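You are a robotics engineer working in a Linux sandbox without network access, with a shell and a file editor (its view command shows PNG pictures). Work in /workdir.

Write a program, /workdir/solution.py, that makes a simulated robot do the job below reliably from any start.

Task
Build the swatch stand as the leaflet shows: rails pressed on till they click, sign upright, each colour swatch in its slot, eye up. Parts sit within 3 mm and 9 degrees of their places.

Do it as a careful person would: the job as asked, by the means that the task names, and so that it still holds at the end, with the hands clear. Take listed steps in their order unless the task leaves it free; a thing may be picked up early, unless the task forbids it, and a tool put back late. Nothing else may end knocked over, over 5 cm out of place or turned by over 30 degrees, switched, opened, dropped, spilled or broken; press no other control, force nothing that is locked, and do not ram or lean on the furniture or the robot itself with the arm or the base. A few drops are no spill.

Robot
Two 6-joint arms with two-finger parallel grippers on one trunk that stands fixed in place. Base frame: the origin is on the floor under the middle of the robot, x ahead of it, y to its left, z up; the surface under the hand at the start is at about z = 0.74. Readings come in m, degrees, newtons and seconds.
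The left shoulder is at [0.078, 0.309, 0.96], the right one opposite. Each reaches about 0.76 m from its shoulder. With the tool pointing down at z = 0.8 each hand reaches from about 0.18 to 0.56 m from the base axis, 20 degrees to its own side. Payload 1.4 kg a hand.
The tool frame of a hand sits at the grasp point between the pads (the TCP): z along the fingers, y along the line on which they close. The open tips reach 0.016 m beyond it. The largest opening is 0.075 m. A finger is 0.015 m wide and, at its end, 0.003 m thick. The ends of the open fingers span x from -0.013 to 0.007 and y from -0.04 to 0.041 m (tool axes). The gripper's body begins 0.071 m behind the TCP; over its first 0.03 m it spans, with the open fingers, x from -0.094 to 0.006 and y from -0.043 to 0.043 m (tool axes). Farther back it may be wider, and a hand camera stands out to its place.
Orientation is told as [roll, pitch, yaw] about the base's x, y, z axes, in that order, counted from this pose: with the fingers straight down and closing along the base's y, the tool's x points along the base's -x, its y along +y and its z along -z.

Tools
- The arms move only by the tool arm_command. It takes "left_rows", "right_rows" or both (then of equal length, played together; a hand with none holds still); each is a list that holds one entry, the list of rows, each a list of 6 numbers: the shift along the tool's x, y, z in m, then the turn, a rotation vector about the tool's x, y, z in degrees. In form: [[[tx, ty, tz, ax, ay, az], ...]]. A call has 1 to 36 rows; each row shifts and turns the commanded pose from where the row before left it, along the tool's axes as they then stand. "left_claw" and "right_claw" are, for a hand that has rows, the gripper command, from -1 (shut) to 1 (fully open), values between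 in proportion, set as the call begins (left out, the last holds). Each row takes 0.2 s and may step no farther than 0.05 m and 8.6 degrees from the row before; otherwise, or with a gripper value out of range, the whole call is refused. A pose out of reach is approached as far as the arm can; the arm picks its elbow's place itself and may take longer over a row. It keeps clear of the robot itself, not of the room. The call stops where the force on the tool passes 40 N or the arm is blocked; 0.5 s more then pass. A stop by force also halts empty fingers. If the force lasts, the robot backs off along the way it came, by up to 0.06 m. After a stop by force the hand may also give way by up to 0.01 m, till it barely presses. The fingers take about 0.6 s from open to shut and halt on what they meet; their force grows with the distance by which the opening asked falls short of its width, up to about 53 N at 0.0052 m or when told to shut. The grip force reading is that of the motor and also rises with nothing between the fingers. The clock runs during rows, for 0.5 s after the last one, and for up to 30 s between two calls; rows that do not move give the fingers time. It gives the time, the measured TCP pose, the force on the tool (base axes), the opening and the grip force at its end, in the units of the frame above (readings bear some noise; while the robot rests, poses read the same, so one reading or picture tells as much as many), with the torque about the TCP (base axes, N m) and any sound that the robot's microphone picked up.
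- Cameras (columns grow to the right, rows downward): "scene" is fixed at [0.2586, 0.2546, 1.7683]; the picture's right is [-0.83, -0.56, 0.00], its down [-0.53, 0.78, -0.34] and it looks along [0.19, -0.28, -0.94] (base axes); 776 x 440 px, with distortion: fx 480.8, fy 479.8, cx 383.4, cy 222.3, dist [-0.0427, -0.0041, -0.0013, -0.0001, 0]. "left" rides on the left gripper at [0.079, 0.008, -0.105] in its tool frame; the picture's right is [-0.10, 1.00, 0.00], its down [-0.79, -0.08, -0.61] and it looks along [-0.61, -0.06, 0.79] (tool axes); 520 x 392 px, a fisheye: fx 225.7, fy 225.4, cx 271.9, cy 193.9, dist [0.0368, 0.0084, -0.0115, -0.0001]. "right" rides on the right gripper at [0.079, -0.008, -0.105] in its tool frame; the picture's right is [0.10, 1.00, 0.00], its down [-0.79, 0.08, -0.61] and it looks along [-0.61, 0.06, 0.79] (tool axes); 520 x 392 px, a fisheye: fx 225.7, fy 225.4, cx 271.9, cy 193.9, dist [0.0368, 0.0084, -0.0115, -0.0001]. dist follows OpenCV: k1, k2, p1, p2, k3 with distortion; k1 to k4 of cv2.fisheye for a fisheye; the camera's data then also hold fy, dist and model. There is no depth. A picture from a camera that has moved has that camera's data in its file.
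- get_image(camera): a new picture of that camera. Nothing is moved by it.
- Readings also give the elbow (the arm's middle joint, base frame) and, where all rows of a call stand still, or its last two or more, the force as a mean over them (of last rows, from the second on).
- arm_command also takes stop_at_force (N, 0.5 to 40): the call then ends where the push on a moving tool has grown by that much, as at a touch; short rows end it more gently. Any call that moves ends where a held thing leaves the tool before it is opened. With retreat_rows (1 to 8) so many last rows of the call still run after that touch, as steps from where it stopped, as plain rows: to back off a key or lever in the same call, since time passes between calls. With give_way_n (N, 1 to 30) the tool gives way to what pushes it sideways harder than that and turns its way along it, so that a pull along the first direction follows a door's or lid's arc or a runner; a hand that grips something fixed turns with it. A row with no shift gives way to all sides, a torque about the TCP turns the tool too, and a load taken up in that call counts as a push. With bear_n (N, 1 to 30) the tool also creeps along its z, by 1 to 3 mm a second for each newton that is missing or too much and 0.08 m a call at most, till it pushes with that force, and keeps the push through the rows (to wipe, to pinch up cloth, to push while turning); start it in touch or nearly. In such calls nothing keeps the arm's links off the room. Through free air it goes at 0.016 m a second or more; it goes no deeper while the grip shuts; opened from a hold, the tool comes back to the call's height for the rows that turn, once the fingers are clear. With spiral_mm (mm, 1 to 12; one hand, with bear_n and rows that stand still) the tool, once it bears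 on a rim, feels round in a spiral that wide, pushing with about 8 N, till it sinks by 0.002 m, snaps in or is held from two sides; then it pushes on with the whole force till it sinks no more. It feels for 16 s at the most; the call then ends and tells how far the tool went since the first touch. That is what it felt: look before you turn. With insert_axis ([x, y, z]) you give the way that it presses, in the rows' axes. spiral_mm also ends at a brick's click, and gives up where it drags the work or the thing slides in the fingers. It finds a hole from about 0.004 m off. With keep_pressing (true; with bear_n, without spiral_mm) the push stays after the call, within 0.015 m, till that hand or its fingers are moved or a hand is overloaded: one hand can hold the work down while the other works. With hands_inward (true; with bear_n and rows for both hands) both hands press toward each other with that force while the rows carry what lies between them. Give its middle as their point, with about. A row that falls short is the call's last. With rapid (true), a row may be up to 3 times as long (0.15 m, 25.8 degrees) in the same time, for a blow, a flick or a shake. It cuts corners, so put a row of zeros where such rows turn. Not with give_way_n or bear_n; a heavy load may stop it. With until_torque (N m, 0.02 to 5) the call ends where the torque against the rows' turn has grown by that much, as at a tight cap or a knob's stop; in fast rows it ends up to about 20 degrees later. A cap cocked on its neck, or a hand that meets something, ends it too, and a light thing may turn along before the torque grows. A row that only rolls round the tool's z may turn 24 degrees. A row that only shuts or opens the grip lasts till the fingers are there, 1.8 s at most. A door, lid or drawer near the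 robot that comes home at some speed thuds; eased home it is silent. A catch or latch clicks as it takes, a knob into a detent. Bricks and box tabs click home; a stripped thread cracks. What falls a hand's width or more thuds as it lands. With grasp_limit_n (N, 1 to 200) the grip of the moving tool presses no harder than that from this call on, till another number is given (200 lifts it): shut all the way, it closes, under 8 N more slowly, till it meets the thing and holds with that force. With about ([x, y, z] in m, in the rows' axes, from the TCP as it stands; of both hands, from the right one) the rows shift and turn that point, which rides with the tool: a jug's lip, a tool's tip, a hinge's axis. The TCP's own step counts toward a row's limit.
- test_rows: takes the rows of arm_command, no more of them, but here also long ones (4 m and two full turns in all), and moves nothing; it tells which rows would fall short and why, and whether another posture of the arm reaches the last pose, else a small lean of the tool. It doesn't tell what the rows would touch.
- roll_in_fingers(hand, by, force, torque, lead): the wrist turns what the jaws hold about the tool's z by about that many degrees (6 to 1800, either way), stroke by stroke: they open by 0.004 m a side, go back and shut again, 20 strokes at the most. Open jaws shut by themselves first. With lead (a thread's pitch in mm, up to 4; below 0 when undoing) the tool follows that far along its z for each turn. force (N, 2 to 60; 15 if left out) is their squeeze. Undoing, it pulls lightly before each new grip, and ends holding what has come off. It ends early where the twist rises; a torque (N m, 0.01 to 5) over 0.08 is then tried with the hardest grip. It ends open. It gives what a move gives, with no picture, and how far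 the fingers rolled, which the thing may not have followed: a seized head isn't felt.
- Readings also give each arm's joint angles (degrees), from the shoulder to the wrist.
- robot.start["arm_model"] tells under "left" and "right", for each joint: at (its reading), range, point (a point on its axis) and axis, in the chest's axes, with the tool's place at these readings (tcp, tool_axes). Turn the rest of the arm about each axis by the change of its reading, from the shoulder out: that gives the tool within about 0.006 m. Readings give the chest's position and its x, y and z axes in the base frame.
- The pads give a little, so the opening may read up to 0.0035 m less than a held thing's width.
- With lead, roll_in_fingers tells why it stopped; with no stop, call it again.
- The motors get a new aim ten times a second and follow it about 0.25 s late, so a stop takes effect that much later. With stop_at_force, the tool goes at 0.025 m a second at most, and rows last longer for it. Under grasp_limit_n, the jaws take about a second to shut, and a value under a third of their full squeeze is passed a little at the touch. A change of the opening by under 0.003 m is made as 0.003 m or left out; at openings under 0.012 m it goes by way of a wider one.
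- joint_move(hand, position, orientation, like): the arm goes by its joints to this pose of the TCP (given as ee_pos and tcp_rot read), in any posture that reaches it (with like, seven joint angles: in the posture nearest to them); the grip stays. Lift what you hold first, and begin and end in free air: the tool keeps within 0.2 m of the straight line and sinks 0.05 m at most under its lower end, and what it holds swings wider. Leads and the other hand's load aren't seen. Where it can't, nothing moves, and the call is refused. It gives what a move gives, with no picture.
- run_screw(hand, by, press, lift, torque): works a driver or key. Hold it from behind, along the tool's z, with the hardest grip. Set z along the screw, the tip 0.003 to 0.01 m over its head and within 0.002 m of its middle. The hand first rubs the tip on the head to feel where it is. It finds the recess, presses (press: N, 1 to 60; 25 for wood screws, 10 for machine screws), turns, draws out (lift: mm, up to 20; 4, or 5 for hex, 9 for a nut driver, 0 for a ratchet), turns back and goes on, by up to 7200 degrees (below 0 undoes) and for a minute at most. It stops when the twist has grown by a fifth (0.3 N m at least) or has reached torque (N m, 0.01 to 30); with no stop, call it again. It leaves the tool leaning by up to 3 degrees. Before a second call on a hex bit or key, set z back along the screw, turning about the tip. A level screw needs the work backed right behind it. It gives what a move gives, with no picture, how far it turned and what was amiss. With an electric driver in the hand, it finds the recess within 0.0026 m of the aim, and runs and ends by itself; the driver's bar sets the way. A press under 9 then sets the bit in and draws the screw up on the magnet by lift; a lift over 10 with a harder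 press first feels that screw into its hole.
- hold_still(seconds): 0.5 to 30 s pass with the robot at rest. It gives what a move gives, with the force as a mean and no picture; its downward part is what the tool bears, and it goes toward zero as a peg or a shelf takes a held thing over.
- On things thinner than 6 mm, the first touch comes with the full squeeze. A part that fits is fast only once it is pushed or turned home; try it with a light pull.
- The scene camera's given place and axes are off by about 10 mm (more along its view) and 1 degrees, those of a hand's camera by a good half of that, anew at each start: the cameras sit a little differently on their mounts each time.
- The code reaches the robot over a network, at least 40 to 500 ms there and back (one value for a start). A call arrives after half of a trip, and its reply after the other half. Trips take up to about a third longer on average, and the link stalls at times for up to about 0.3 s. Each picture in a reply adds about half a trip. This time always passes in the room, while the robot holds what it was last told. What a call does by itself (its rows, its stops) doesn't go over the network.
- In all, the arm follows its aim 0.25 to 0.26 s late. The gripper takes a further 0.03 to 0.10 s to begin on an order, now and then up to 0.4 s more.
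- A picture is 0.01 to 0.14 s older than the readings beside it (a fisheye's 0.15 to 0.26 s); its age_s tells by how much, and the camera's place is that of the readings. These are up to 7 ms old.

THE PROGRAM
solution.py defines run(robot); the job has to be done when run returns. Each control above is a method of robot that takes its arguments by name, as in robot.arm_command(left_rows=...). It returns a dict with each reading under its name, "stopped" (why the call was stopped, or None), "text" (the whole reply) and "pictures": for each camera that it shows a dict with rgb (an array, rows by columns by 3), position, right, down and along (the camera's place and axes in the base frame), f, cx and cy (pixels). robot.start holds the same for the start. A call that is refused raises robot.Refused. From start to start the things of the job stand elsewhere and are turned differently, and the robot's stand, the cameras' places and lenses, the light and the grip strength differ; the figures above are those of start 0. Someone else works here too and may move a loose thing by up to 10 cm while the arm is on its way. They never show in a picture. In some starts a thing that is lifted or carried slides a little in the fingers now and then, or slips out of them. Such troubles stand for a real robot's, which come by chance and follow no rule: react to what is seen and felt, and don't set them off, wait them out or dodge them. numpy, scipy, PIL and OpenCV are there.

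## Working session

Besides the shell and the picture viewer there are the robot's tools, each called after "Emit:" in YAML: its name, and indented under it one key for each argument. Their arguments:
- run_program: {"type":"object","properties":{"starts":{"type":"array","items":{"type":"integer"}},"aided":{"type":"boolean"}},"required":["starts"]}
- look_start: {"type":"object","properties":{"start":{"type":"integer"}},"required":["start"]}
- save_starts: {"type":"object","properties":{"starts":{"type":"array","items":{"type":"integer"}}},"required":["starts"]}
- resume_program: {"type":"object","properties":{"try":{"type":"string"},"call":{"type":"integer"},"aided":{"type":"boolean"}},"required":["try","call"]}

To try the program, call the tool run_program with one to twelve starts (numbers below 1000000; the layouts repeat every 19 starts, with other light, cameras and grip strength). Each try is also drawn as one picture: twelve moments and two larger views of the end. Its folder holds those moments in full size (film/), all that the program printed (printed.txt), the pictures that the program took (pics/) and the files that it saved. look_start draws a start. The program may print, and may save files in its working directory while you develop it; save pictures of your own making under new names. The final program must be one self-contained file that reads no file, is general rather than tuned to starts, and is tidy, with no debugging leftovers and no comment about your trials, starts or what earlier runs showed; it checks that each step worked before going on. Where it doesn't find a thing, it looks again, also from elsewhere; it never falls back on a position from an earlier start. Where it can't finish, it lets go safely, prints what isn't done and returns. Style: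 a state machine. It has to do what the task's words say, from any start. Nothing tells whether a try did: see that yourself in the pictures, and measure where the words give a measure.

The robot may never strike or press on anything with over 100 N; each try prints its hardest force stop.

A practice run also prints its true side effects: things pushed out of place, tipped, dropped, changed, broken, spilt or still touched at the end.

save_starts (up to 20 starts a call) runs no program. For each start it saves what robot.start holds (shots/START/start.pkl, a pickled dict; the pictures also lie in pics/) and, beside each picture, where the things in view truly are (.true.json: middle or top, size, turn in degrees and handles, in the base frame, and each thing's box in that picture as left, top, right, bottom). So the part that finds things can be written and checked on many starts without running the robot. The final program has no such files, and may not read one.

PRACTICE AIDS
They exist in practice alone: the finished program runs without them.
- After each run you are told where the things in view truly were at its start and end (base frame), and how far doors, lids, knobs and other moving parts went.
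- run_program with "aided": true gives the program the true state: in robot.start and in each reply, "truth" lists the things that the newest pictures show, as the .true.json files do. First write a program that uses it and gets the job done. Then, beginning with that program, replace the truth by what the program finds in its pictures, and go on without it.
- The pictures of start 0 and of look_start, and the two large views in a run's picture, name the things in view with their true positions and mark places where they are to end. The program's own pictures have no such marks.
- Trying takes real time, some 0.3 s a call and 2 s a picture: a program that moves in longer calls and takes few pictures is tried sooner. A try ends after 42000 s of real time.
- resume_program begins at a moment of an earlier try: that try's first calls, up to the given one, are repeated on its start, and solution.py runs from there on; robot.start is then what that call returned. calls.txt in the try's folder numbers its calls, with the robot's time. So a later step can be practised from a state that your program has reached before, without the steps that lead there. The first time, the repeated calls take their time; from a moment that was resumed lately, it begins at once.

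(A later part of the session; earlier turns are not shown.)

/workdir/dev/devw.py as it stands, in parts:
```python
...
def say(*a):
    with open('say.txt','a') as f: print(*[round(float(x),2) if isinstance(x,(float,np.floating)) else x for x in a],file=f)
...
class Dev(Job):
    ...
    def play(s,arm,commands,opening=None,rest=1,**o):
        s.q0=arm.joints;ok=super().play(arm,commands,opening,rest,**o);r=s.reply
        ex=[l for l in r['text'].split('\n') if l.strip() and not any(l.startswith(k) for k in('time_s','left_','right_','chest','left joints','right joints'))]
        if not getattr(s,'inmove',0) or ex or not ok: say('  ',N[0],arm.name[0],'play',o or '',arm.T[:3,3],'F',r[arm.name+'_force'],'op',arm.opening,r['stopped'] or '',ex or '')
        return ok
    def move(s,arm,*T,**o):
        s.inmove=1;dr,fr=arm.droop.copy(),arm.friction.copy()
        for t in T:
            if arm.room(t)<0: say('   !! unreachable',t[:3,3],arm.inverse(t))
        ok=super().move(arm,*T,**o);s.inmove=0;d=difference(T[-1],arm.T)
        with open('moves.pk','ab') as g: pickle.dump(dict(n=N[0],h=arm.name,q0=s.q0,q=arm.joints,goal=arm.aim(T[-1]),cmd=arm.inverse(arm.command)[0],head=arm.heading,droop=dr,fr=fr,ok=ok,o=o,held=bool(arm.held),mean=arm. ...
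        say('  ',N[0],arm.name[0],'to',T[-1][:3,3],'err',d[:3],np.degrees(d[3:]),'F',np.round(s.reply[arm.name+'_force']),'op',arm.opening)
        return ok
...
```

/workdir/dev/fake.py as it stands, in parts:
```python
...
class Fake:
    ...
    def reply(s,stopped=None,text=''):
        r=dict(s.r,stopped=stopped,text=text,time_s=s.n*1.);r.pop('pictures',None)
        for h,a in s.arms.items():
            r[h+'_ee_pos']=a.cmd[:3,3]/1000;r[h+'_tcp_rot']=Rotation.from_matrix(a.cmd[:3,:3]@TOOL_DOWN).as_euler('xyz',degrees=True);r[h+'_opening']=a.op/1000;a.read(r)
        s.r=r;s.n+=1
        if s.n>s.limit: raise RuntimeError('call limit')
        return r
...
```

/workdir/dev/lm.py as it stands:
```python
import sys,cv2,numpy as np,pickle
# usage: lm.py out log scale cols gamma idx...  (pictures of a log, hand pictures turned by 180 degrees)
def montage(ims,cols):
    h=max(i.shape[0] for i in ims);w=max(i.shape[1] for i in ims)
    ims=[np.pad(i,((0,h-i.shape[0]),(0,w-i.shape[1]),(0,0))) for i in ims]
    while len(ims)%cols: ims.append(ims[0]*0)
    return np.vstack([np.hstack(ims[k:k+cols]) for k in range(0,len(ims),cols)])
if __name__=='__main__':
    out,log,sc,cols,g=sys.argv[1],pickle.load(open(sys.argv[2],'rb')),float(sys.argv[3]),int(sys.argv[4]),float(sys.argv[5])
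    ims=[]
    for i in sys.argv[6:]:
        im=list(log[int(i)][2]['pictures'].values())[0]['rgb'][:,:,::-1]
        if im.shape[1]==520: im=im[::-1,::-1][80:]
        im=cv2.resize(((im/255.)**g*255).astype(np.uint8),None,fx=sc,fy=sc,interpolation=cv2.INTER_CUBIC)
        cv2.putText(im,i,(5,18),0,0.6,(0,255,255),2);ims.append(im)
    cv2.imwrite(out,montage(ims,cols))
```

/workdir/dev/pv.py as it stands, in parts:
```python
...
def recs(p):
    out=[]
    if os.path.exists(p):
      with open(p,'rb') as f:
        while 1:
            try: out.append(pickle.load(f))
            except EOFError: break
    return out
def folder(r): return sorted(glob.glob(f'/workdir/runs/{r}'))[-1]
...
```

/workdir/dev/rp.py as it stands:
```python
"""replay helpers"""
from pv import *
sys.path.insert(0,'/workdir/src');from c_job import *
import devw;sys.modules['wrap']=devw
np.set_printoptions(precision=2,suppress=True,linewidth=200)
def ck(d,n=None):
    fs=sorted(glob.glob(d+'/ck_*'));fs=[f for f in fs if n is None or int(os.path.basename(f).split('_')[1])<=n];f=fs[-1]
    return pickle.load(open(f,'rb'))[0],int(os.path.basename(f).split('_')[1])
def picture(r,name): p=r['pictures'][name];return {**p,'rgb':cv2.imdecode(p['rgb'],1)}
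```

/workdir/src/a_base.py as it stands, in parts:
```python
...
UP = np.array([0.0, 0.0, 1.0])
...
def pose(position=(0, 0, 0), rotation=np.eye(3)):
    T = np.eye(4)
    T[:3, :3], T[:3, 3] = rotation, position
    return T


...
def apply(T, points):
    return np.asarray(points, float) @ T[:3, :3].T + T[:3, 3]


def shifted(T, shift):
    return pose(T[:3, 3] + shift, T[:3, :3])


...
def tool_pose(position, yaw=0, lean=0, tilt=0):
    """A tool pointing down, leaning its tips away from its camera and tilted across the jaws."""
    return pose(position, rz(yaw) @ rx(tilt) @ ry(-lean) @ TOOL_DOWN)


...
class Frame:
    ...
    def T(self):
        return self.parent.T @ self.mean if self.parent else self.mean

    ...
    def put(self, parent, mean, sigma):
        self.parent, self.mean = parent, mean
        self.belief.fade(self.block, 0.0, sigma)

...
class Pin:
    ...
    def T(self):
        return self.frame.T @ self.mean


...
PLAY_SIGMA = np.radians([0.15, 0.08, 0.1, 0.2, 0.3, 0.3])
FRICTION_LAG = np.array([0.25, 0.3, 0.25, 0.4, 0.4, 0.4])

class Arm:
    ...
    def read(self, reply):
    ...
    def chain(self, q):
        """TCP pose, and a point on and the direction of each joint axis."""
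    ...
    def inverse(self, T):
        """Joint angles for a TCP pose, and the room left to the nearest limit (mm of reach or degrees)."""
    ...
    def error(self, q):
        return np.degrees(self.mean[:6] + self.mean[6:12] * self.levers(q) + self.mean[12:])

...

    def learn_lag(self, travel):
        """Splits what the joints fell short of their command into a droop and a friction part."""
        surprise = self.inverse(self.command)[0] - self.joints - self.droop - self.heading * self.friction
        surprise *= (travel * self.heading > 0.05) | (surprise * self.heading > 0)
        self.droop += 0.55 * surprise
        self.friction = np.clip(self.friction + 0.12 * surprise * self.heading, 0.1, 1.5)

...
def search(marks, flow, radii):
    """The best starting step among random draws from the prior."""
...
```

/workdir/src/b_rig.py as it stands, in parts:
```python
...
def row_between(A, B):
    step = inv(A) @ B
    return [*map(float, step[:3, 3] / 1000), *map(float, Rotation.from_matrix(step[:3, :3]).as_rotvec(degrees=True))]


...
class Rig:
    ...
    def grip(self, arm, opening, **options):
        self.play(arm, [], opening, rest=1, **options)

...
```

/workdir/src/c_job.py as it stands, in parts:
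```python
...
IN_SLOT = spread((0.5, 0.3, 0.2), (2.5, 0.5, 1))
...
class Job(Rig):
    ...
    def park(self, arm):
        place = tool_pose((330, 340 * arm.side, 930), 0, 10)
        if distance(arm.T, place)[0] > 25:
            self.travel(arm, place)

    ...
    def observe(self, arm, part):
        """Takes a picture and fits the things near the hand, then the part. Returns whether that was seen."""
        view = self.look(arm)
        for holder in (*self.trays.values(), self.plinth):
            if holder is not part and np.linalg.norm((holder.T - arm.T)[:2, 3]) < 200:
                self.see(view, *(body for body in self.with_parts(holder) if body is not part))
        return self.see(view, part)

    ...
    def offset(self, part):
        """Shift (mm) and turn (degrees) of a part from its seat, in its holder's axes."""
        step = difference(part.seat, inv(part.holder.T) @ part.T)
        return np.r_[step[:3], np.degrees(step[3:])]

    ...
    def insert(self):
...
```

View /workdir/runs/010_start0/film.png

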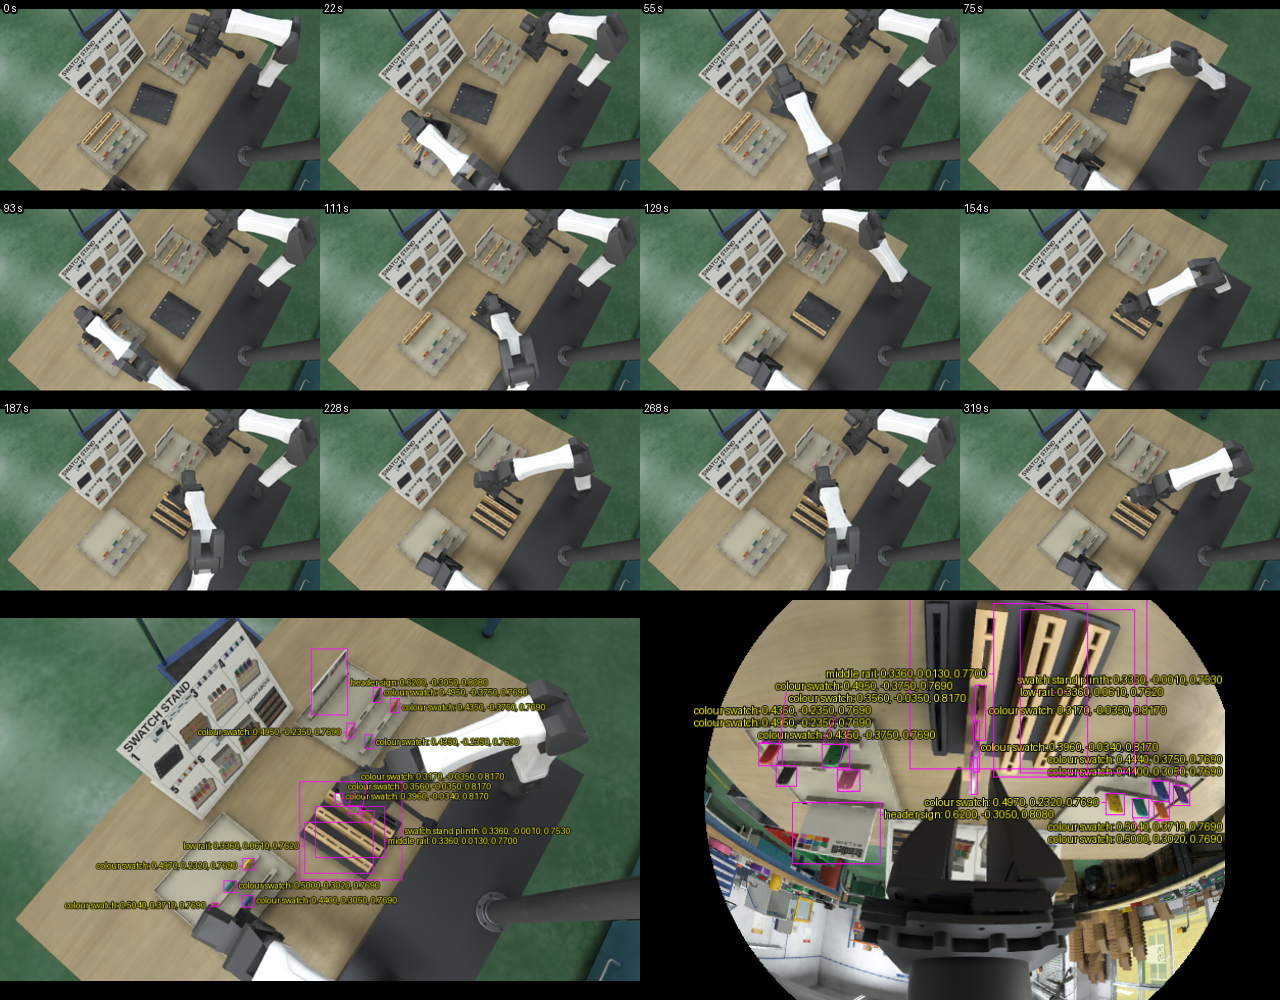

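```bash
cd /workdir; cat > dev/k2.py <<'E'
from rp import *
for run in sys.argv[1:]:
    d=folder(run);J,_=ck(d);C={n:r for n,_,_,r in recs(d+'/calls.pk')};M=recs(d+'/moves.pk')
    for a in J.arms:
        X=[];Y=[]
        for m in M:
            if m['h']!=a.name or not m['ok']: continue
            r=C[m['n']];T,P,A=a.chain(m['q']);F=np.array(r[a.name+'_force']);Mo=np.array(r[a.name+'_moment'])
            X.append(m['cmd']-m['q']);Y.append(-((A*np.cross((T[:3,3]-P)/1000,F)).sum(1)+A@Mo))
        X=np.array(X);Y=np.array(Y);print(run,a.name,len(X))
        for j in range(6):
            k,c=np.polyfit(X[:,j],Y[:,j],1);print('   j',j,'Nm/deg %.3f'%k,'Nm/rad %.1f'%(k*57.3),'c %.2f'%c,'res %.3f'%np.std(Y[:,j]-k*X[:,j]-c),'dq sd %.2f'%X[:,j].std(),'mean %.2f'%X[:,j].mean(), 'max %.2f'%np.abs(X[:,j]-X[:,j].mean()).max())
E
python3 dev/k2.py 010_start0 006_start7; grep -n 'insert\|release' runs/010_start0/say.txt | head -20
```

```text
010_start0 left 53
   j 0 Nm/deg 0.284 Nm/rad 16.3 c 0.02 res 0.229 dq sd 0.17 mean -0.07 max 0.41
   j 1 Nm/deg 0.509 Nm/rad 29.2 c -0.04 res 0.684 dq sd 0.69 mean -0.07 max 2.41
   j 2 Nm/deg 0.037 Nm/rad 2.1 c 0.01 res 1.101 dq sd 0.78 mean 0.00 max 2.61
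   j 3 Nm/deg 0.095 Nm/rad 5.5 c 0.03 res 0.909 dq sd 0.57 mean -0.08 max 1.40
   j 4 Nm/deg -0.008 Nm/rad -0.5 c 0.02 res 0.081 dq sd 0.31 mean 0.10 max 0.69
   j 5 Nm/deg 0.077 Nm/rad 4.4 c -0.02 res 0.152 dq sd 0.21 mean 0.11 max 0.55
010_start0 right 54
   j 0 Nm/deg 0.178 Nm/rad 10.2 c 0.03 res 0.247 dq sd 0.20 mean -0.05 max 0.46
   j 1 Nm/deg 0.413 Nm/rad 23.7 c -0.01 res 0.627 dq sd 0.57 mean -0.11 max 1.36
   j 2 Nm/deg 0.503 Nm/rad 28.8 c 0.02 res 0.970 dq sd 0.48 mean -0.12 max 1.27
   j 3 Nm/deg 0.118 Nm/rad 6.7 c -0.03 res 0.738 dq sd 0.54 mean 0.12 max 1.84
   j 4 Nm/deg 0.088 Nm/rad 5.0 c 0.01 res 0.108 dq sd 0.25 mean 0.04 max 0.72
   j 5 Nm/deg 0.029 Nm/rad 1.7 c 0.02 res 0.106 dq sd 0.27 mean -0.08 max 0.57
006_start7 left 8
   j 0 Nm/deg 2.006 Nm/rad 115.0 c 0.04 res 0.294 dq sd 0.18 mean -0.02 max 0.35
   j 1 Nm/deg -1.176 Nm/rad -67.4 c -0.24 res 0.635 dq sd 0.26 mean -0.10 max 0.47
   j 2 Nm/deg -0.339 Nm/rad -19.4 c 0.06 res 1.341 dq sd 0.33 mean 0.14 max 0.61
   j 3 Nm/deg 0.713 Nm/rad 40.8 c 0.08 res 1.120 dq sd 0.39 mean 0.08 max 0.79
   j 4 Nm/deg 0.274 Nm/rad 15.7 c -0.00 res 0.203 dq sd 0.26 mean 0.05 max 0.41
   j 5 Nm/deg -0.021 Nm/rad -1.2 c 0.07 res 0.155 dq sd 0.32 mean 0.06 max 0.54
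006_start7 right 22
   j 0 Nm/deg -0.087 Nm/rad -5.0 c -0.01 res 0.283 dq sd 0.23 mean 0.02 max 0.56
   j 1 Nm/deg -0.635 Nm/rad -36.4 c -0.39 res 0.533 dq sd 0.48 mean 0.04 max 0.96
   j 2 Nm/deg 1.061 Nm/rad 60.8 c -0.68 res 1.015 dq sd 0.51 mean -0.09 max 0.97
   j 3 Nm/deg -0.112 Nm/rad -6.4 c -0.58 res 0.978 dq sd 0.45 mean 0.16 max 0.74
   j 4 Nm/deg 0.082 Nm/rad 4.7 c -0.03 res 0.116 dq sd 0.30 mean -0.01 max 0.75
   j 5 Nm/deg -0.076 Nm/rad -4.4 c 0.08 res 0.129 dq sd 0.33 mean 0.08 max 0.71
89:== 58 insert t 110.5 cpu 15.91
102:== 64 release t 115.9 cpu 16.17
132:== 83 insert t 147.8 cpu 17.43
153:== 93 release t 156.4 cpu 18.0
186:== 114 insert t 188.4 cpu 19.2
207:== 124 release t 197.0 cpu 19.84
238:== 143 insert t 229.3 cpu 21.09
259:== 153 release t 237.9 cpu 21.75
290:== 172 insert t 266.4 cpu 22.87
311:== 182 release t 275.4 cpu 23.61
341:== 201 insert t 307.7 cpu 24.8
358:== 209 release t 315.0 cpu 25.46
```

```bash
cd /workdir; tail -3 runs/010_start0/calls.txt | cut -c1-200; sed -n 62,67p runs/010_start0/calls.txt | cut -c1-200; echo '010_start0/ck_0064_release.pk' > dev/resume.txt; cat > solution.py <<'E'
import sys;sys.path.insert(0,'/workdir/dev')
import devw
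from devw import *
class X(Dev):
    def exp(s):
        a=s.arm;p=a.held;c0=a.command
        for d in (3,6,9,12,16,20,24,28,32,20,10,0):
            s.play(a,[shifted(c0,-d*UP)],rest=3);r=s.reply
            say('     d',d,'dq',np.round(a.inverse(a.command)[0]-a.joints,2).tolist(),'M',r[a.name+'_moment'],'off',s.offset(p))
            if not r['stopped']==None: break
        s.observe(a,p);say(s.offset(p))
        s.play(a,[],rest=10,bear_n=20,insert_axis=[float(x) for x in a.command[:3,:3].T@-UP]);say(s.reply['text'],s.offset(p))
def run(robot): devw.run(robot,X,'exp')
E
```

```text
210 317.1 s arm_command
211 318.8 s arm_command
212 319.0 s get_image
62 113.8 s get_image
63 115.9 s arm_command
64 116.2 s get_image
65 117.5 s arm_command
66 119.2 s arm_command
67 119.4 s get_image
```

Emit:
resume_program:
  try: "010_start0"
  call: 64

```text
start 0: the program ran to its end; ended at 138 s after 14 calls; force stops 0; side effects: sw low is still touched; picture: runs/011_start0/film.png
truly, at the start (base frame, m): swatch stand plinth middle [0.468, 0.013, 0.753], turned -165.0 degrees; colour swatch middle [0.435, -0.375, 0.769], turned -90.0 degrees; colour swatch middle [0.504, 0.371, 0.769], turned -93.0 degrees; colour swatch middle [0.496, 0.232, 0.769], turned -93.0 degrees; colour swatch middle [0.495, -0.235, 0.769], turned -90.0 degrees; colour swatch middle [0.435, -0.235, 0.769], turned -90.0 degrees; colour swatch middle [0.5, 0.302, 0.769], turned -93.0 degrees; colour swatch middle [0.44, 0.305, 0.769], turned -93.0 degrees; colour swatch middle [0.444, 0.375, 0.769], turned -93.0 degrees; colour swatch middle [0.495, -0.305, 0.769], turned -90.0 degrees; colour swatch middle [0.437, 0.235, 0.769], turned -93.0 degrees; colour swatch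 middle [0.435, -0.305, 0.769], turned -90.0 degrees; colour swatch middle [0.495, -0.375, 0.769], turned -90.0 degrees; header sign middle [0.62, -0.305, 0.808], turned -90.0 degrees; low rail middle [0.56, 0.298, 0.752], turned -93.0 degrees; middle rail middle [0.555, -0.305, 0.76], turned -90.0 degrees
truly, at the end (base frame, m): swatch stand plinth middle [0.336, -0.001, 0.753], turned -179.0 degrees; colour swatch middle [0.435, -0.375, 0.769], turned -90.0 degrees; colour swatch middle [0.504, 0.371, 0.769], turned -93.0 degrees; colour swatch middle [0.496, 0.232, 0.769], turned -93.0 degrees; colour swatch middle [0.495, -0.235, 0.769], turned -90.0 degrees; colour swatch middle [0.435, -0.235, 0.769], turned -90.0 degrees; colour swatch middle [0.5, 0.302, 0.769], turned -93.0 degrees; colour swatch middle [0.44, 0.305, 0.769], turned -93.0 degrees; colour swatch middle [0.444, 0.375, 0.769], turned -93.0 degrees; colour swatch middle [0.495, -0.305, 0.769], turned -90.0 degrees; colour swatch middle [0.437, 0.235, 0.769], turned -93.0 degrees; colour swatch middle [0.435, -0.305, 0.769], turned -90.0 degrees; colour swatch middle [0.495, -0.375, 0.769], turned -90.0 degrees; header sign middle [0.62, -0.305, 0.808], turned -90.0 degrees; low rail middle [0.335, 0.061, 0.761], turned -179.0 degrees; middle rail middle [0.555, -0.305, 0.76], turned -90.0 degrees
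```

```bash
cd /workdir; cut -c1-250 runs/011_start0/say.txt
```

```text
== 64 exp t 115.9 cpu 0.32
   65 l play  [336.7  57.9 774.8] F [-2.5, 0.9, 6.8] op 20.9  
     d 3 dq [-0.05, 1.16, 0.5, -1.62, -0.05, 0.14] M [0.08, 0.07, 0.03] off [ 0.6  0.7  2.5  0.4 -0.1 -0.2]
   66 l play  [336.4  57.5 774.6] F [-3.2, 1.9, 8.2] op 20.9  
     d 6 dq [0.03, 1.59, 0.63, -2.2, -0.07, 0.05] M [0.07, 0.03, 0.03] off [ 0.9  1.1  2.3  0.4 -0.1 -0.2]
   67 l play  [336.6  57.6 774.5] F [-3.4, 2.3, 9.9] op 20.9  
     d 9 dq [-0.0, 2.04, 0.77, -2.78, -0.06, 0.09] M [0.03, 0.06, 0.08] off [ 0.7  1.   2.2  0.4 -0.1 -0.2]
   68 l play  [337.1  57.7 774.4] F [-3.9, 1.5, 11.5] op 20.9  
     d 12 dq [-0.07, 2.46, 0.95, -3.37, -0.05, 0.15] M [0.03, 0.01, 0.08] off [ 0.1  0.9  2.2  0.4 -0.1 -0.2]
   69 l play  [337.1  57.6 774.2] F [-5.1, 3.5, 15.3] op 20.9  
     d 16 dq [-0.06, 3.07, 1.1, -4.13, -0.05, 0.14] M [-0.02, 0.01, 0.12] off [ 0.1  1.   2.   0.4 -0.1 -0.2]
   70 l play  [337.1  57.6 774. ] F [-5.3, 3.2, 17.3] op 20.9  
     d 20 dq [-0.03, 3.67, 1.27, -4.97, -0.13, 0.11] M [-0.02, 0.02, 0.12] off [ 0.1  0.9  1.8  0.3 -0.1 -0.1]
   71 l play  [337.1  57.5 773.7] F [-6.2, 4.6, 20.4] op 20.9  
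     d 24 dq [-0.02, 4.29, 1.37, -5.67, -0.11, 0.19] M [-0.07, -0.16, 0.17] off [ 0.2  1.   1.5  0.3 -0.1 -0.2]
   72 l play  [336.5  58.  772.8] F [-8.0, 5.8, 23.3] op 20.9  ['heard: snap']
     d 28 dq [-0.01, 4.86, 1.38, -6.4, -0.13, 0.16] M [-0.28, -0.37, 0.21] off [ 0.8  0.5  0.5  0.3 -0.2 -0.2]
   73 l play  [336.6  58.2 772.7] F [-6.8, 5.5, 24.6] op 20.9  
     d 32 dq [-0.05, 5.54, 1.43, -7.13, -0.12, 0.19] M [-0.16, -0.24, 0.19] off [ 0.7  0.3  0.4  0.3 -0.2 -0.2]
   74 l play  [336.6  58.2 773.1] F [-4.3, 3.2, 17.6] op 20.9  
     d 20 dq [-0.05, 3.58, 1.17, -4.89, -0.12, 0.19] M [-0.08, -0.19, 0.14] off [ 0.7  0.3  0.8  0.3 -0.2 -0.2]
   75 l play  [336.6  58.  773.7] F [-1.6, 0.4, 8.1] op 20.9  
     d 10 dq [-0.06, 2.05, 0.83, -2.96, -0.04, 0.22] M [-0.05, -0.16, 0.07] off [ 0.7  0.6  1.4  0.4 -0.2 -0.2]
   76 l play  [336.6  58.1 774.1] F [1.0, -0.1, 2.0] op 20.9  
     d 0 dq [-0.07, 0.55, 0.41, -1.04, -0.04, 0.23] M [0.07, -0.11, 0.02] off [ 0.7  0.5  1.8  0.4 -0.2 -0.2]
   see 77 plinth 0.87 OK 374 d [ 0.4 -0.2  0.4] [-0.1  0.   0.1]
   see 77 low rail 0.89 OK 203 d [-0. -0.  0.] [-0.1 -0.   0. ]
[ 0.9  0.3  1.6  0.3 -0.2 -0.3]
   78 l play {'bear_n': 20, 'insert_axis': [0.30305568100554353, -0.01072089504153315, 0.9529125440562607]} [336.4  57.9 772.6] F [-6.3, 5.4, 20.4] op 20.9  
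time_s: 137.7
left_ee_pos: [0.3314, 0.0662, 0.7717]
left_tcp_rot: [0.9, -17.6, -1.5]
left_force: [-6.3, 5.4, 20.4]
left_mean force: [-5.01, 3.46, 17.75]
left_moment: [-0.12, -0.11, 0.15]
left_opening: 0.0209
left_gripper_force: 53.0
left_joint angles: [41.9, 30.2, 0.0, 116.7, 20.1, 102.0, 39.2]
left_elbow: [0.1741, 0.198, 1.1882]
right_ee_pos: [0.3323, -0.3371, 0.9275]
right_tcp_rot: [0.5, -10.1, 0.0]
right_force: [0.2, 0.7, -0.3]
right_mean force: [0.43, 0.09, -0.45]
right_moment: [-0.02, -0.04, -0.02]
right_opening: 0.0398
right_gripper_force: 0.2
right_joint angles: [-7.7, 2.0, 0.0, 113.6, 54.4, 88.2, -7.5]
right_elbow: [0.089, -0.304, 1.2239]
left joints allow a turn about the tool's z of: [160.0, -80.0]
chest position: [-0.0002, -0.0, 0.9601]
chest axes: [[1.0, 0.0, 0.0004], [0.0, 1.0, 0.0], [-0.0004, 0.0, 1.0]] [ 1.   0.6  0.3  0.2 -0.2 -0.4]
left off [-0.8 -0.1 -0.1 -1.9  1.1  1.6] sag [ 0.   0.3  0.4  2.8  1.3 -0. ] fr [0.1 0.4 0.3 0.4 0.2 0.2] mount [  76.1    9.4 -105.4]
right off [-0.6 -0.2 -0.2 -0.2 -0.7  0.7] sag [ 0.   0.7  1.2  3.   1.2 -0. ] fr [0.2 0.3 0.3 0.4 0.2 0.3] mount [  79.7  -10.9 -110. ]
end 78 t 137.7 cpu 0.47 plinth [339.5  -3.5 740.3] 179.98
```

```bash
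cd /workdir; python3 - <<'E'
p='src/a_base.py';s=open(p).read()
s=s.replace("FRICTION_LAG =","STIFFNESS = np.array([80, 80, 80, 10, 10, 10])\nFRICTION_LAG =",1)
s=s.replace('''    def learn_lag(''','''    def wind_up(self, force, point):
        """How far the joints have to be commanded beyond their place to exert a force (N) at a point."""
        _, points, axes = self.chain(self.joints + self.error(self.joints))
        return np.degrees((axes * np.cross(point - points, force)).sum(1) / 1000 / STIFFNESS)

    def learn_lag(''')
open(p,'w').write(s)
E
cat > solution.py <<'E'
import sys;sys.path.insert(0,'/workdir/dev')
import devw
from devw import *
class X(Dev):
    def push(s,fs):
        a=s.arm;p=s.todo[0];q=a.joints
        for f in fs:
            s.play(a,[a.chain(q+a.droop+a.wind_up(-f*UP,apply(a.T,(3,0,10))))[0]],rest=3);r=s.reply
            say('     f',f,'dq',np.round(a.inverse(a.command)[0]-a.joints,2).tolist(),'M',r[a.name+'_moment'],'off',s.offset(p))
    def exp(s):
        a=s.arm;p=a.held
        s.push((5,10,15,20,25,30,35,15,0))
        s.observe(a,p);say(s.offset(p))
        s.grip(a,36);p.put(p.holder,p.seat,IN_SLOT*3);a.held=None
        s.move(a,shifted(a.T,40*UP));s.observe(a,p);say(s.offset(p))
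        for x in(-70,70):
            T=p.T@tool_pose((x,0,16),180,20)@pose((-3,0,-14))
            s.move(a,shifted(T,20*UP),opening=11);s.observe(a,p);T=p.T@tool_pose((x,0,16),180,20)@pose((-3,0,-14))
            s.move(a,shifted(T,-2*UP),free=False);s.push((15,30,0));s.move(a,shifted(T,30*UP))
        s.park(a)
def run(robot): devw.run(robot,X,'exp')
E
```

```text
(no output)
```

Emit:
resume_program:
  try: "010_start0"
  call: 64

```text
start 0: the program ran to its end; ended at 155 s after 28 calls; force stops 0; side effects: sw low is still touched; picture: runs/012_start0/film.png
truly, at the start (base frame, m): swatch stand plinth middle [0.468, 0.013, 0.753], turned -165.0 degrees; colour swatch middle [0.435, -0.375, 0.769], turned -90.0 degrees; colour swatch middle [0.504, 0.371, 0.769], turned -93.0 degrees; colour swatch middle [0.496, 0.232, 0.769], turned -93.0 degrees; colour swatch middle [0.495, -0.235, 0.769], turned -90.0 degrees; colour swatch middle [0.435, -0.235, 0.769], turned -90.0 degrees; colour swatch middle [0.5, 0.302, 0.769], turned -93.0 degrees; colour swatch middle [0.44, 0.305, 0.769], turned -93.0 degrees; colour swatch middle [0.444, 0.375, 0.769], turned -93.0 degrees; colour swatch middle [0.495, -0.305, 0.769], turned -90.0 degrees; colour swatch middle [0.437, 0.235, 0.769], turned -93.0 degrees; colour swatch middle [0.435, -0.305, 0.769], turned -90.0 degrees; colour swatch middle [0.495, -0.375, 0.769], turned -90.0 degrees; header sign middle [0.62, -0.305, 0.808], turned -90.0 degrees; low rail middle [0.56, 0.298, 0.752], turned -93.0 degrees; middle rail middle [0.555, -0.305, 0.76], turned -90.0 degrees
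truly, at the end (base frame, m): swatch stand plinth middle [0.371, 0.288, 0.918], turned -178.0 degrees; colour swatch middle [0.435, -0.375, 0.769], turned -90.0 degrees; colour swatch middle [0.504, 0.371, 0.769], turned -93.0 degrees; colour swatch middle [0.496, 0.232, 0.769], turned -93.0 degrees; colour swatch middle [0.495, -0.235, 0.769], turned -90.0 degrees; colour swatch middle [0.435, -0.235, 0.769], turned -90.0 degrees; colour swatch middle [0.5, 0.302, 0.769], turned -93.0 degrees; colour swatch middle [0.44, 0.305, 0.769], turned -93.0 degrees; colour swatch middle [0.444, 0.375, 0.769], turned -93.0 degrees; colour swatch middle [0.495, -0.305, 0.769], turned -90.0 degrees; colour swatch middle [0.437, 0.235, 0.769], turned -93.0 degrees; colour swatch middle [0.435, -0.305, 0.769], turned -90.0 degrees; colour swatch middle [0.495, -0.375, 0.769], turned -90.0 degrees; header sign middle [0.62, -0.305, 0.808], turned -90.0 degrees; low rail middle [0.368, 0.35, 0.927], turned -178.0 degrees; middle rail middle [0.555, -0.305, 0.76], turned -90.0 degrees
```

```bash
cd /workdir; cut -c1-200 runs/012_start0/say.txt | grep -v '  see'
```

```text
== 64 exp t 115.9 cpu 0.35
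   65 l play  [336.1  58.8 775.1] F [-0.4, -1.1, 4.0] op 20.9  
     f 5 dq [-0.13, 0.77, 0.76, 0.86, -0.25, 0.15] M [0.09, -0.06, -0.02] off [ 1.2 -0.2  2.8  0.4 -0.3 -0.2]
   66 l play  [335.2  58.7 774.8] F [1.3, -0.9, 8.8] op 20.9  
     f 10 dq [-0.0, 2.03, 1.41, 1.76, -0.6, 0.1] M [0.1, -0.06, -0.02] off [ 2.1 -0.2  2.5  0.3 -0.3 -0.3]
   67 l play  [335.   59.3 774.2] F [0.1, -0.4, 13.0] op 20.9  
     f 15 dq [-0.08, 3.13, 2.25, 2.48, -0.82, 0.13] M [0.02, -0.14, 0.02] off [ 2.4 -0.8  1.9  0.2 -0.5 -0.2]
   68 l play  [334.5  59.8 773.7] F [0.8, -0.3, 17.3] op 20.9  
     f 20 dq [-0.05, 4.36, 2.85, 3.36, -1.14, 0.2] M [0.06, -0.05, -0.03] off [ 2.8 -1.3  1.4  0.1 -0.5 -0.3]
   69 l play  [333.8  60.7 772.2] F [-0.8, -0.5, 21.1] op 20.9  ['heard: snap']
     f 25 dq [-0.1, 5.34, 3.63, 4.05, -1.4, 0.18] M [0.0, -0.25, 0.01] off [ 3.7 -2.3 -0.1 -0.  -0.8 -0.2]
   70 l play  [333.8  60.7 772.2] F [-0.2, -0.5, 21.5] op 20.9  ["left hand out of reach, approached as far as the arm can: row 1 (row 1: the arm would meet the robot's body; short by 0.014 m and 3.0 
     f 30 dq [0.0, 0.0, 0.0, 0.0, 0.0, 0.0] M [0.01, -0.24, 0.04] off [ 3.7 -2.3 -0.1 -0.  -0.8 -0.2]
   71 l play  [333.8  60.7 772.2] F [-0.2, -0.3, 20.8] op 20.9  ["left hand out of reach, approached as far as the arm can: row 1 (row 1: the arm would meet the robot's body; short by 0.035 m and 6.0 
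     f 35 dq [0.0, 0.0, 0.0, 0.0, 0.0, 0.0] M [0.0, -0.26, 0.01] off [ 3.7 -2.3 -0.1 -0.  -0.8 -0.2]
   72 l play  [333.8  60.7 772.2] F [0.4, 0.1, 21.6] op 20.9  ["left hand out of reach, approached as far as the arm can: row 1 (row 1: the arm would meet the robot's body; short by 0.041 m and 7.0 de
     f 15 dq [0.0, 0.0, 0.0, 0.0, 0.0, 0.0] M [0.0, -0.22, 0.01] off [ 3.7 -2.3 -0.1 -0.  -0.8 -0.2]
   73 l play  [333.9  59.4 772.5] F [0.1, -0.5, 18.8] op 20.9  
     f 0 dq [0.05, -0.85, -0.09, -0.15, 0.01, 0.16] M [-0.03, -0.2, -0.02] off [ 3.6 -0.9  0.2  0.1 -0.7 -0.3]
[ 0.9  0.4  1.5  0.4 -0.2 -0.3]
   75 l play  [331.5  63.5 769. ] F [-0.2, 1.0, 17.8] op 35.9  
   76 l to [331.5  63.5 809. ] err [-20.8  10.2 -35.9] [2.5 5.5 0.4] F [ 3. -3. -2.] op 36.3
[ 2.6 -0.6  1.5 18.  -0.7  0.4]
   78 l to [404.2  69.6 801.5] err [-71.7  18.3 -25.6] [ 4.6 14.8 -4.8] F [-12.  -2.  11.] op 21.3
   80 l to [404.2  69.6 779.5] err [-69.8  14.8  -8. ] [ 3.8 15.1 -4.6] F [-11.  -3.  19.] op 23.1
   81 l play  [330.9  87.  770.9] F [-1.9, -6.2, 20.5] op 23.1  
     f 15 dq [0.68, -0.91, -0.38, -5.62, 6.72, 0.84] M [0.67, -0.15, -0.38] off [ 2.6 -0.6  1.5 18.  -0.7  0.4]
   82 l play  [327.1  90.2 765.7] F [-1.1, -9.0, 29.6] op 23.1  
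     f 30 dq [0.66, 1.86, 1.01, -5.86, 11.1, -0.01] M [0.76, -0.04, -0.37] off [ 2.6 -0.6  1.5 18.  -0.7  0.4]
   83 l play  [331.3  85.3 771.8] F [-3.0, -3.6, 6.2] op 23.1  
     f 0 dq [0.72, -4.35, -2.24, -5.81, 2.33, 1.65] M [0.47, -0.16, -0.31] off [ 2.6 -0.6  1.5 18.  -0.7  0.4]
   84 l to [404.2  69.6 811.5] err [ -4.1  29.3 -27.9] [6.6 2.6 2.8] F [-1.  0. -7.] op 21.6
   85 l to [264.3  68.7 803.6] err [-10.2   2.3   2.2] [0.8 2.7 0.8] F [ 1. -1. -5.] op 21.6
   87 l play  [252.   75.9 786.1] F [0.2, 0.5, -1.3] op 21.6  ["left hand out of reach, approached as far as the arm can: row 1 (row 1: the arm would meet the robot's body; short by 0.013 m and 0.0 de
   87 l to [264.3  68.7 781.6] err [-12.2   7.2   4.6] [1.3 3.  1. ] F [ 0.  0. -1.] op 21.6
   88 l play  [264.7  74.9 796. ] F [1.0, -1.1, -5.6] op 21.6  
     f 15 dq [0.1, -0.35, -0.7, 0.03, -0.13, -0.37] M [0.34, 0.3, 0.04] off [ 2.6 -0.6  1.5 18.  -0.7  0.4]
   89 l play  [252.9  86.4 789.3] F [1.2, -1.3, -0.8] op 21.6  ["left hand out of reach, approached as far as the arm can: row 1 (row 1: the arm would meet the robot's body; short by 0.008 m and 2.0 d
     f 30 dq [0.0, 0.0, 0.0, 0.0, 0.0, 0.0] M [0.65, 0.76, -0.07] off [ 2.6 -0.6  1.5 18.  -0.7  0.4]
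   90 l play  [289.6  47.  827.3] F [1.1, -0.1, -6.1] op 21.6  
     f 0 dq [-0.22, -0.58, -1.25, -1.22, -1.05, 0.65] M [0.36, 0.15, -0.03] off [ 2.6 -0.6  1.5 18.  -0.7  0.4]
   91 l to [264.3  68.7 813.6] err [ 26.2 -20.1  39.4] [-7.2 -8.   0.6] F [ 2. -1. -7.] op 21.6
   92 l to [330. 340. 930.] err [23.5  6.4  4.5] [-1.8 -7.6  1.4] F [-1. -1. -6.] op 21.6
left off [-0.8 -0.3 -0.3 -2.1  1.1  1.6] sag [ 0.   0.6  2.1  4.8  1.2 -0. ] fr [0.1 1.5 1.  1.5 0.1 0.1] mount [  76.1    9.4 -105.4]
right off [-0.5 -0.1 -0.3 -0.2 -0.7  0.7] sag [ 0.   0.6  1.1  3.   1.1 -0. ] fr [0.2 0.3 0.3 0.4 0.2 0.3] mount [  79.7  -10.9 -110. ]
end 92 t 154.8 cpu 1.07 plinth [338.6  -2.7 740.3] -179.87
```

```bash
cd /workdir; python3 - <<'E'
import sys;sys.path.insert(0,'dev')
from pv import *
for n,name,kw,r in recs('runs/012_start0/calls.pk'):
    if n in(70,87): print(n,[l for l in r['text'].split('\n') if 'reach' in l],np.round(kw['left_rows'][0][0],3),list(r.keys()))
E
```

```text
70 ["left hand out of reach, approached as far as the arm can: row 1 (row 1: the arm would meet the robot's body; short by 0.014 m and 3.0 degrees)"] [ 0.011  0.007  0.006 -1.371  2.07   0.42 ] ['stopped', 'text', 'time_s', 'left_ee_pos', 'left_tcp_rot', 'left_force', 'left_moment', 'left_opening', 'left_gripper_force', 'left_joint angles', 'left_elbow', 'left hand out of reach, approached as far as the arm can', 'right_ee_pos', 'right_tcp_rot', 'right_force', 'right_moment', 'right_opening', 'right_gripper_force', 'right_joint angles', 'right_elbow', "left joints allow a turn about the tool's z of", 'chest position', 'chest axes']
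87 ["left hand out of reach, approached as far as the arm can: row 1 (row 1: the arm would meet the robot's body; short by 0.013 m and 0.0 degrees)"] [ 0.011  0.02   0.029 -1.232  0.152  0.778] ['stopped', 'text', 'time_s', 'left_ee_pos', 'left_tcp_rot', 'left_force', 'left_moment', 'left_opening', 'left_gripper_force', 'left_joint angles', 'left_elbow', 'left hand out of reach, approached as far as the arm can', 'right_ee_pos', 'right_tcp_rot', 'right_force', 'right_moment', 'right_opening', 'right_gripper_force', 'right_joint angles', 'right_elbow', "left joints allow a turn about the tool's z of", 'chest position', 'chest axes']
```

```bash
cd /workdir; cat > solution.py <<'E'
import sys;sys.path.insert(0,'/workdir/dev')
import devw
from devw import *
class X(Dev):
    def exp(s):
        a=s.arm;first=1
        for lean in(20,5,60):
          for y in(0,110,250):
            out=[]
            for z in(690,720,750,800,860):
                P=[a.command,tool_pose((400,y,800),0,lean),tool_pose((400,y,z),0,lean)]+[tool_pose((x,y,z),0,lean) for x in range(390,120,-10)]
                r=s.robot.test_rows(left_rows=[[row_between(A,B) for A,B in zip(P,P[1:])]])
                if first: say(r);first=0
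                import re
                m=re.search(r'rows? (\d+)[^(]*\(?([^;]*)',r['text']);out.append((z,400-10*(int(m[1])-2) if m else None,('body' in r['text'])))
            say(lean,y,out)
def run(robot): devw.run(robot,X,'exp')
E
```

```text
(no output)
```

Emit:
resume_program:
  try: "010_start0"
  call: 64

```text
start 0: the program ran to its end; ended at 126 s after 45 calls; force stops 0; side effects: sw low is still touched; picture: runs/013_start0/film.png
truly, at the start (base frame, m): swatch stand plinth middle [0.468, 0.013, 0.753], turned -165.0 degrees; colour swatch middle [0.435, -0.375, 0.769], turned -90.0 degrees; colour swatch middle [0.504, 0.371, 0.769], turned -93.0 degrees; colour swatch middle [0.496, 0.232, 0.769], turned -93.0 degrees; colour swatch middle [0.495, -0.235, 0.769], turned -90.0 degrees; colour swatch middle [0.435, -0.235, 0.769], turned -90.0 degrees; colour swatch middle [0.5, 0.302, 0.769], turned -93.0 degrees; colour swatch middle [0.44, 0.305, 0.769], turned -93.0 degrees; colour swatch middle [0.444, 0.375, 0.769], turned -93.0 degrees; colour swatch middle [0.495, -0.305, 0.769], turned -90.0 degrees; colour swatch middle [0.437, 0.235, 0.769], turned -93.0 degrees; colour swatch middle [0.435, -0.305, 0.769], turned -90.0 degrees; colour swatch middle [0.495, -0.375, 0.769], turned -90.0 degrees; header sign middle [0.62, -0.305, 0.808], turned -90.0 degrees; low rail middle [0.56, 0.298, 0.752], turned -93.0 degrees; middle rail middle [0.555, -0.305, 0.76], turned -90.0 degrees
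truly, at the end (base frame, m): swatch stand plinth middle [0.336, -0.001, 0.753], turned -179.0 degrees; colour swatch middle [0.435, -0.375, 0.769], turned -90.0 degrees; colour swatch middle [0.504, 0.371, 0.769], turned -93.0 degrees; colour swatch middle [0.496, 0.232, 0.769], turned -93.0 degrees; colour swatch middle [0.495, -0.235, 0.769], turned -90.0 degrees; colour swatch middle [0.435, -0.235, 0.769], turned -90.0 degrees; colour swatch middle [0.5, 0.302, 0.769], turned -93.0 degrees; colour swatch middle [0.44, 0.305, 0.769], turned -93.0 degrees; colour swatch middle [0.444, 0.375, 0.769], turned -93.0 degrees; colour swatch middle [0.495, -0.305, 0.769], turned -90.0 degrees; colour swatch middle [0.437, 0.235, 0.769], turned -93.0 degrees; colour swatch middle [0.435, -0.305, 0.769], turned -90.0 degrees; colour swatch middle [0.495, -0.375, 0.769], turned -90.0 degrees; header sign middle [0.62, -0.305, 0.808], turned -90.0 degrees; low rail middle [0.336, 0.061, 0.762], turned -179.0 degrees; middle rail middle [0.555, -0.305, 0.76], turned -90.0 degrees
```

```bash
cd /workdir; cut -c1-900 runs/013_start0/say.txt | head -12
```

```text
== 64 exp t 115.9 cpu 0.39
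{'stopped': None, 'text': "left hand would fall short: row 17, 18, 19, 20, 21, 22, 23, 24, 25, 26, 27, 28, 29 (row 17: the arm would meet the robot's body; short by 0.005 m and 0.0 degrees; no clear posture reaches the last pose from here)", 'left hand would fall short': "row 17, 18, 19, 20, 21, 22, 23, 24, 25, 26, 27, 28, 29 (row 17: the arm would meet the robot's body; short by 0.005 m and 0.0 degrees; no clear posture reaches the last pose from here)", 'pictures': {}}
20 0 [(690, 250, True), (720, 290, True), (750, 290, True), (800, 180, True), (860, 160, True)]
20 110 [(690, 250, True), (720, 290, True), (750, 290, True), (800, 180, True), (860, 160, True)]
20 250 [(690, 250, True), (720, 290, True), (750, 290, True), (800, 230, True), (860, 250, True)]
5 0 [(690, 270, True), (720, 270, True), (750, 260, True), (800, 170, True), (860, 160, True)]
5 110 [(690, 270, True), (720, 270, True), (750, 260, True), (800, 170, True), (860, 160, True)]
5 250 [(690, 270, True), (720, 270, True), (750, 260, True), (800, 200, True), (860, 220, True)]
60 0 [(690, 350, True), (720, 310, True), (750, 310, True), (800, 320, True), (860, 320, True)]
60 110 [(690, 370, True), (720, 350, True), (750, 310, True), (800, 320, True), (860, 320, True)]
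60 250 [(690, 400, False), (720, 390, False), (750, 360, False), (800, 330, False), (860, 320, True)]
left off [-0.8 -0.1 -0.1 -1.9  1.1  1.6] sag [ 0.   0.4  0.5  2.8  1.3 -0. ] fr [0.1 0.4 0.3 0.4 0.2 0.2] mount [  76.1    9.4 -105.4]
```

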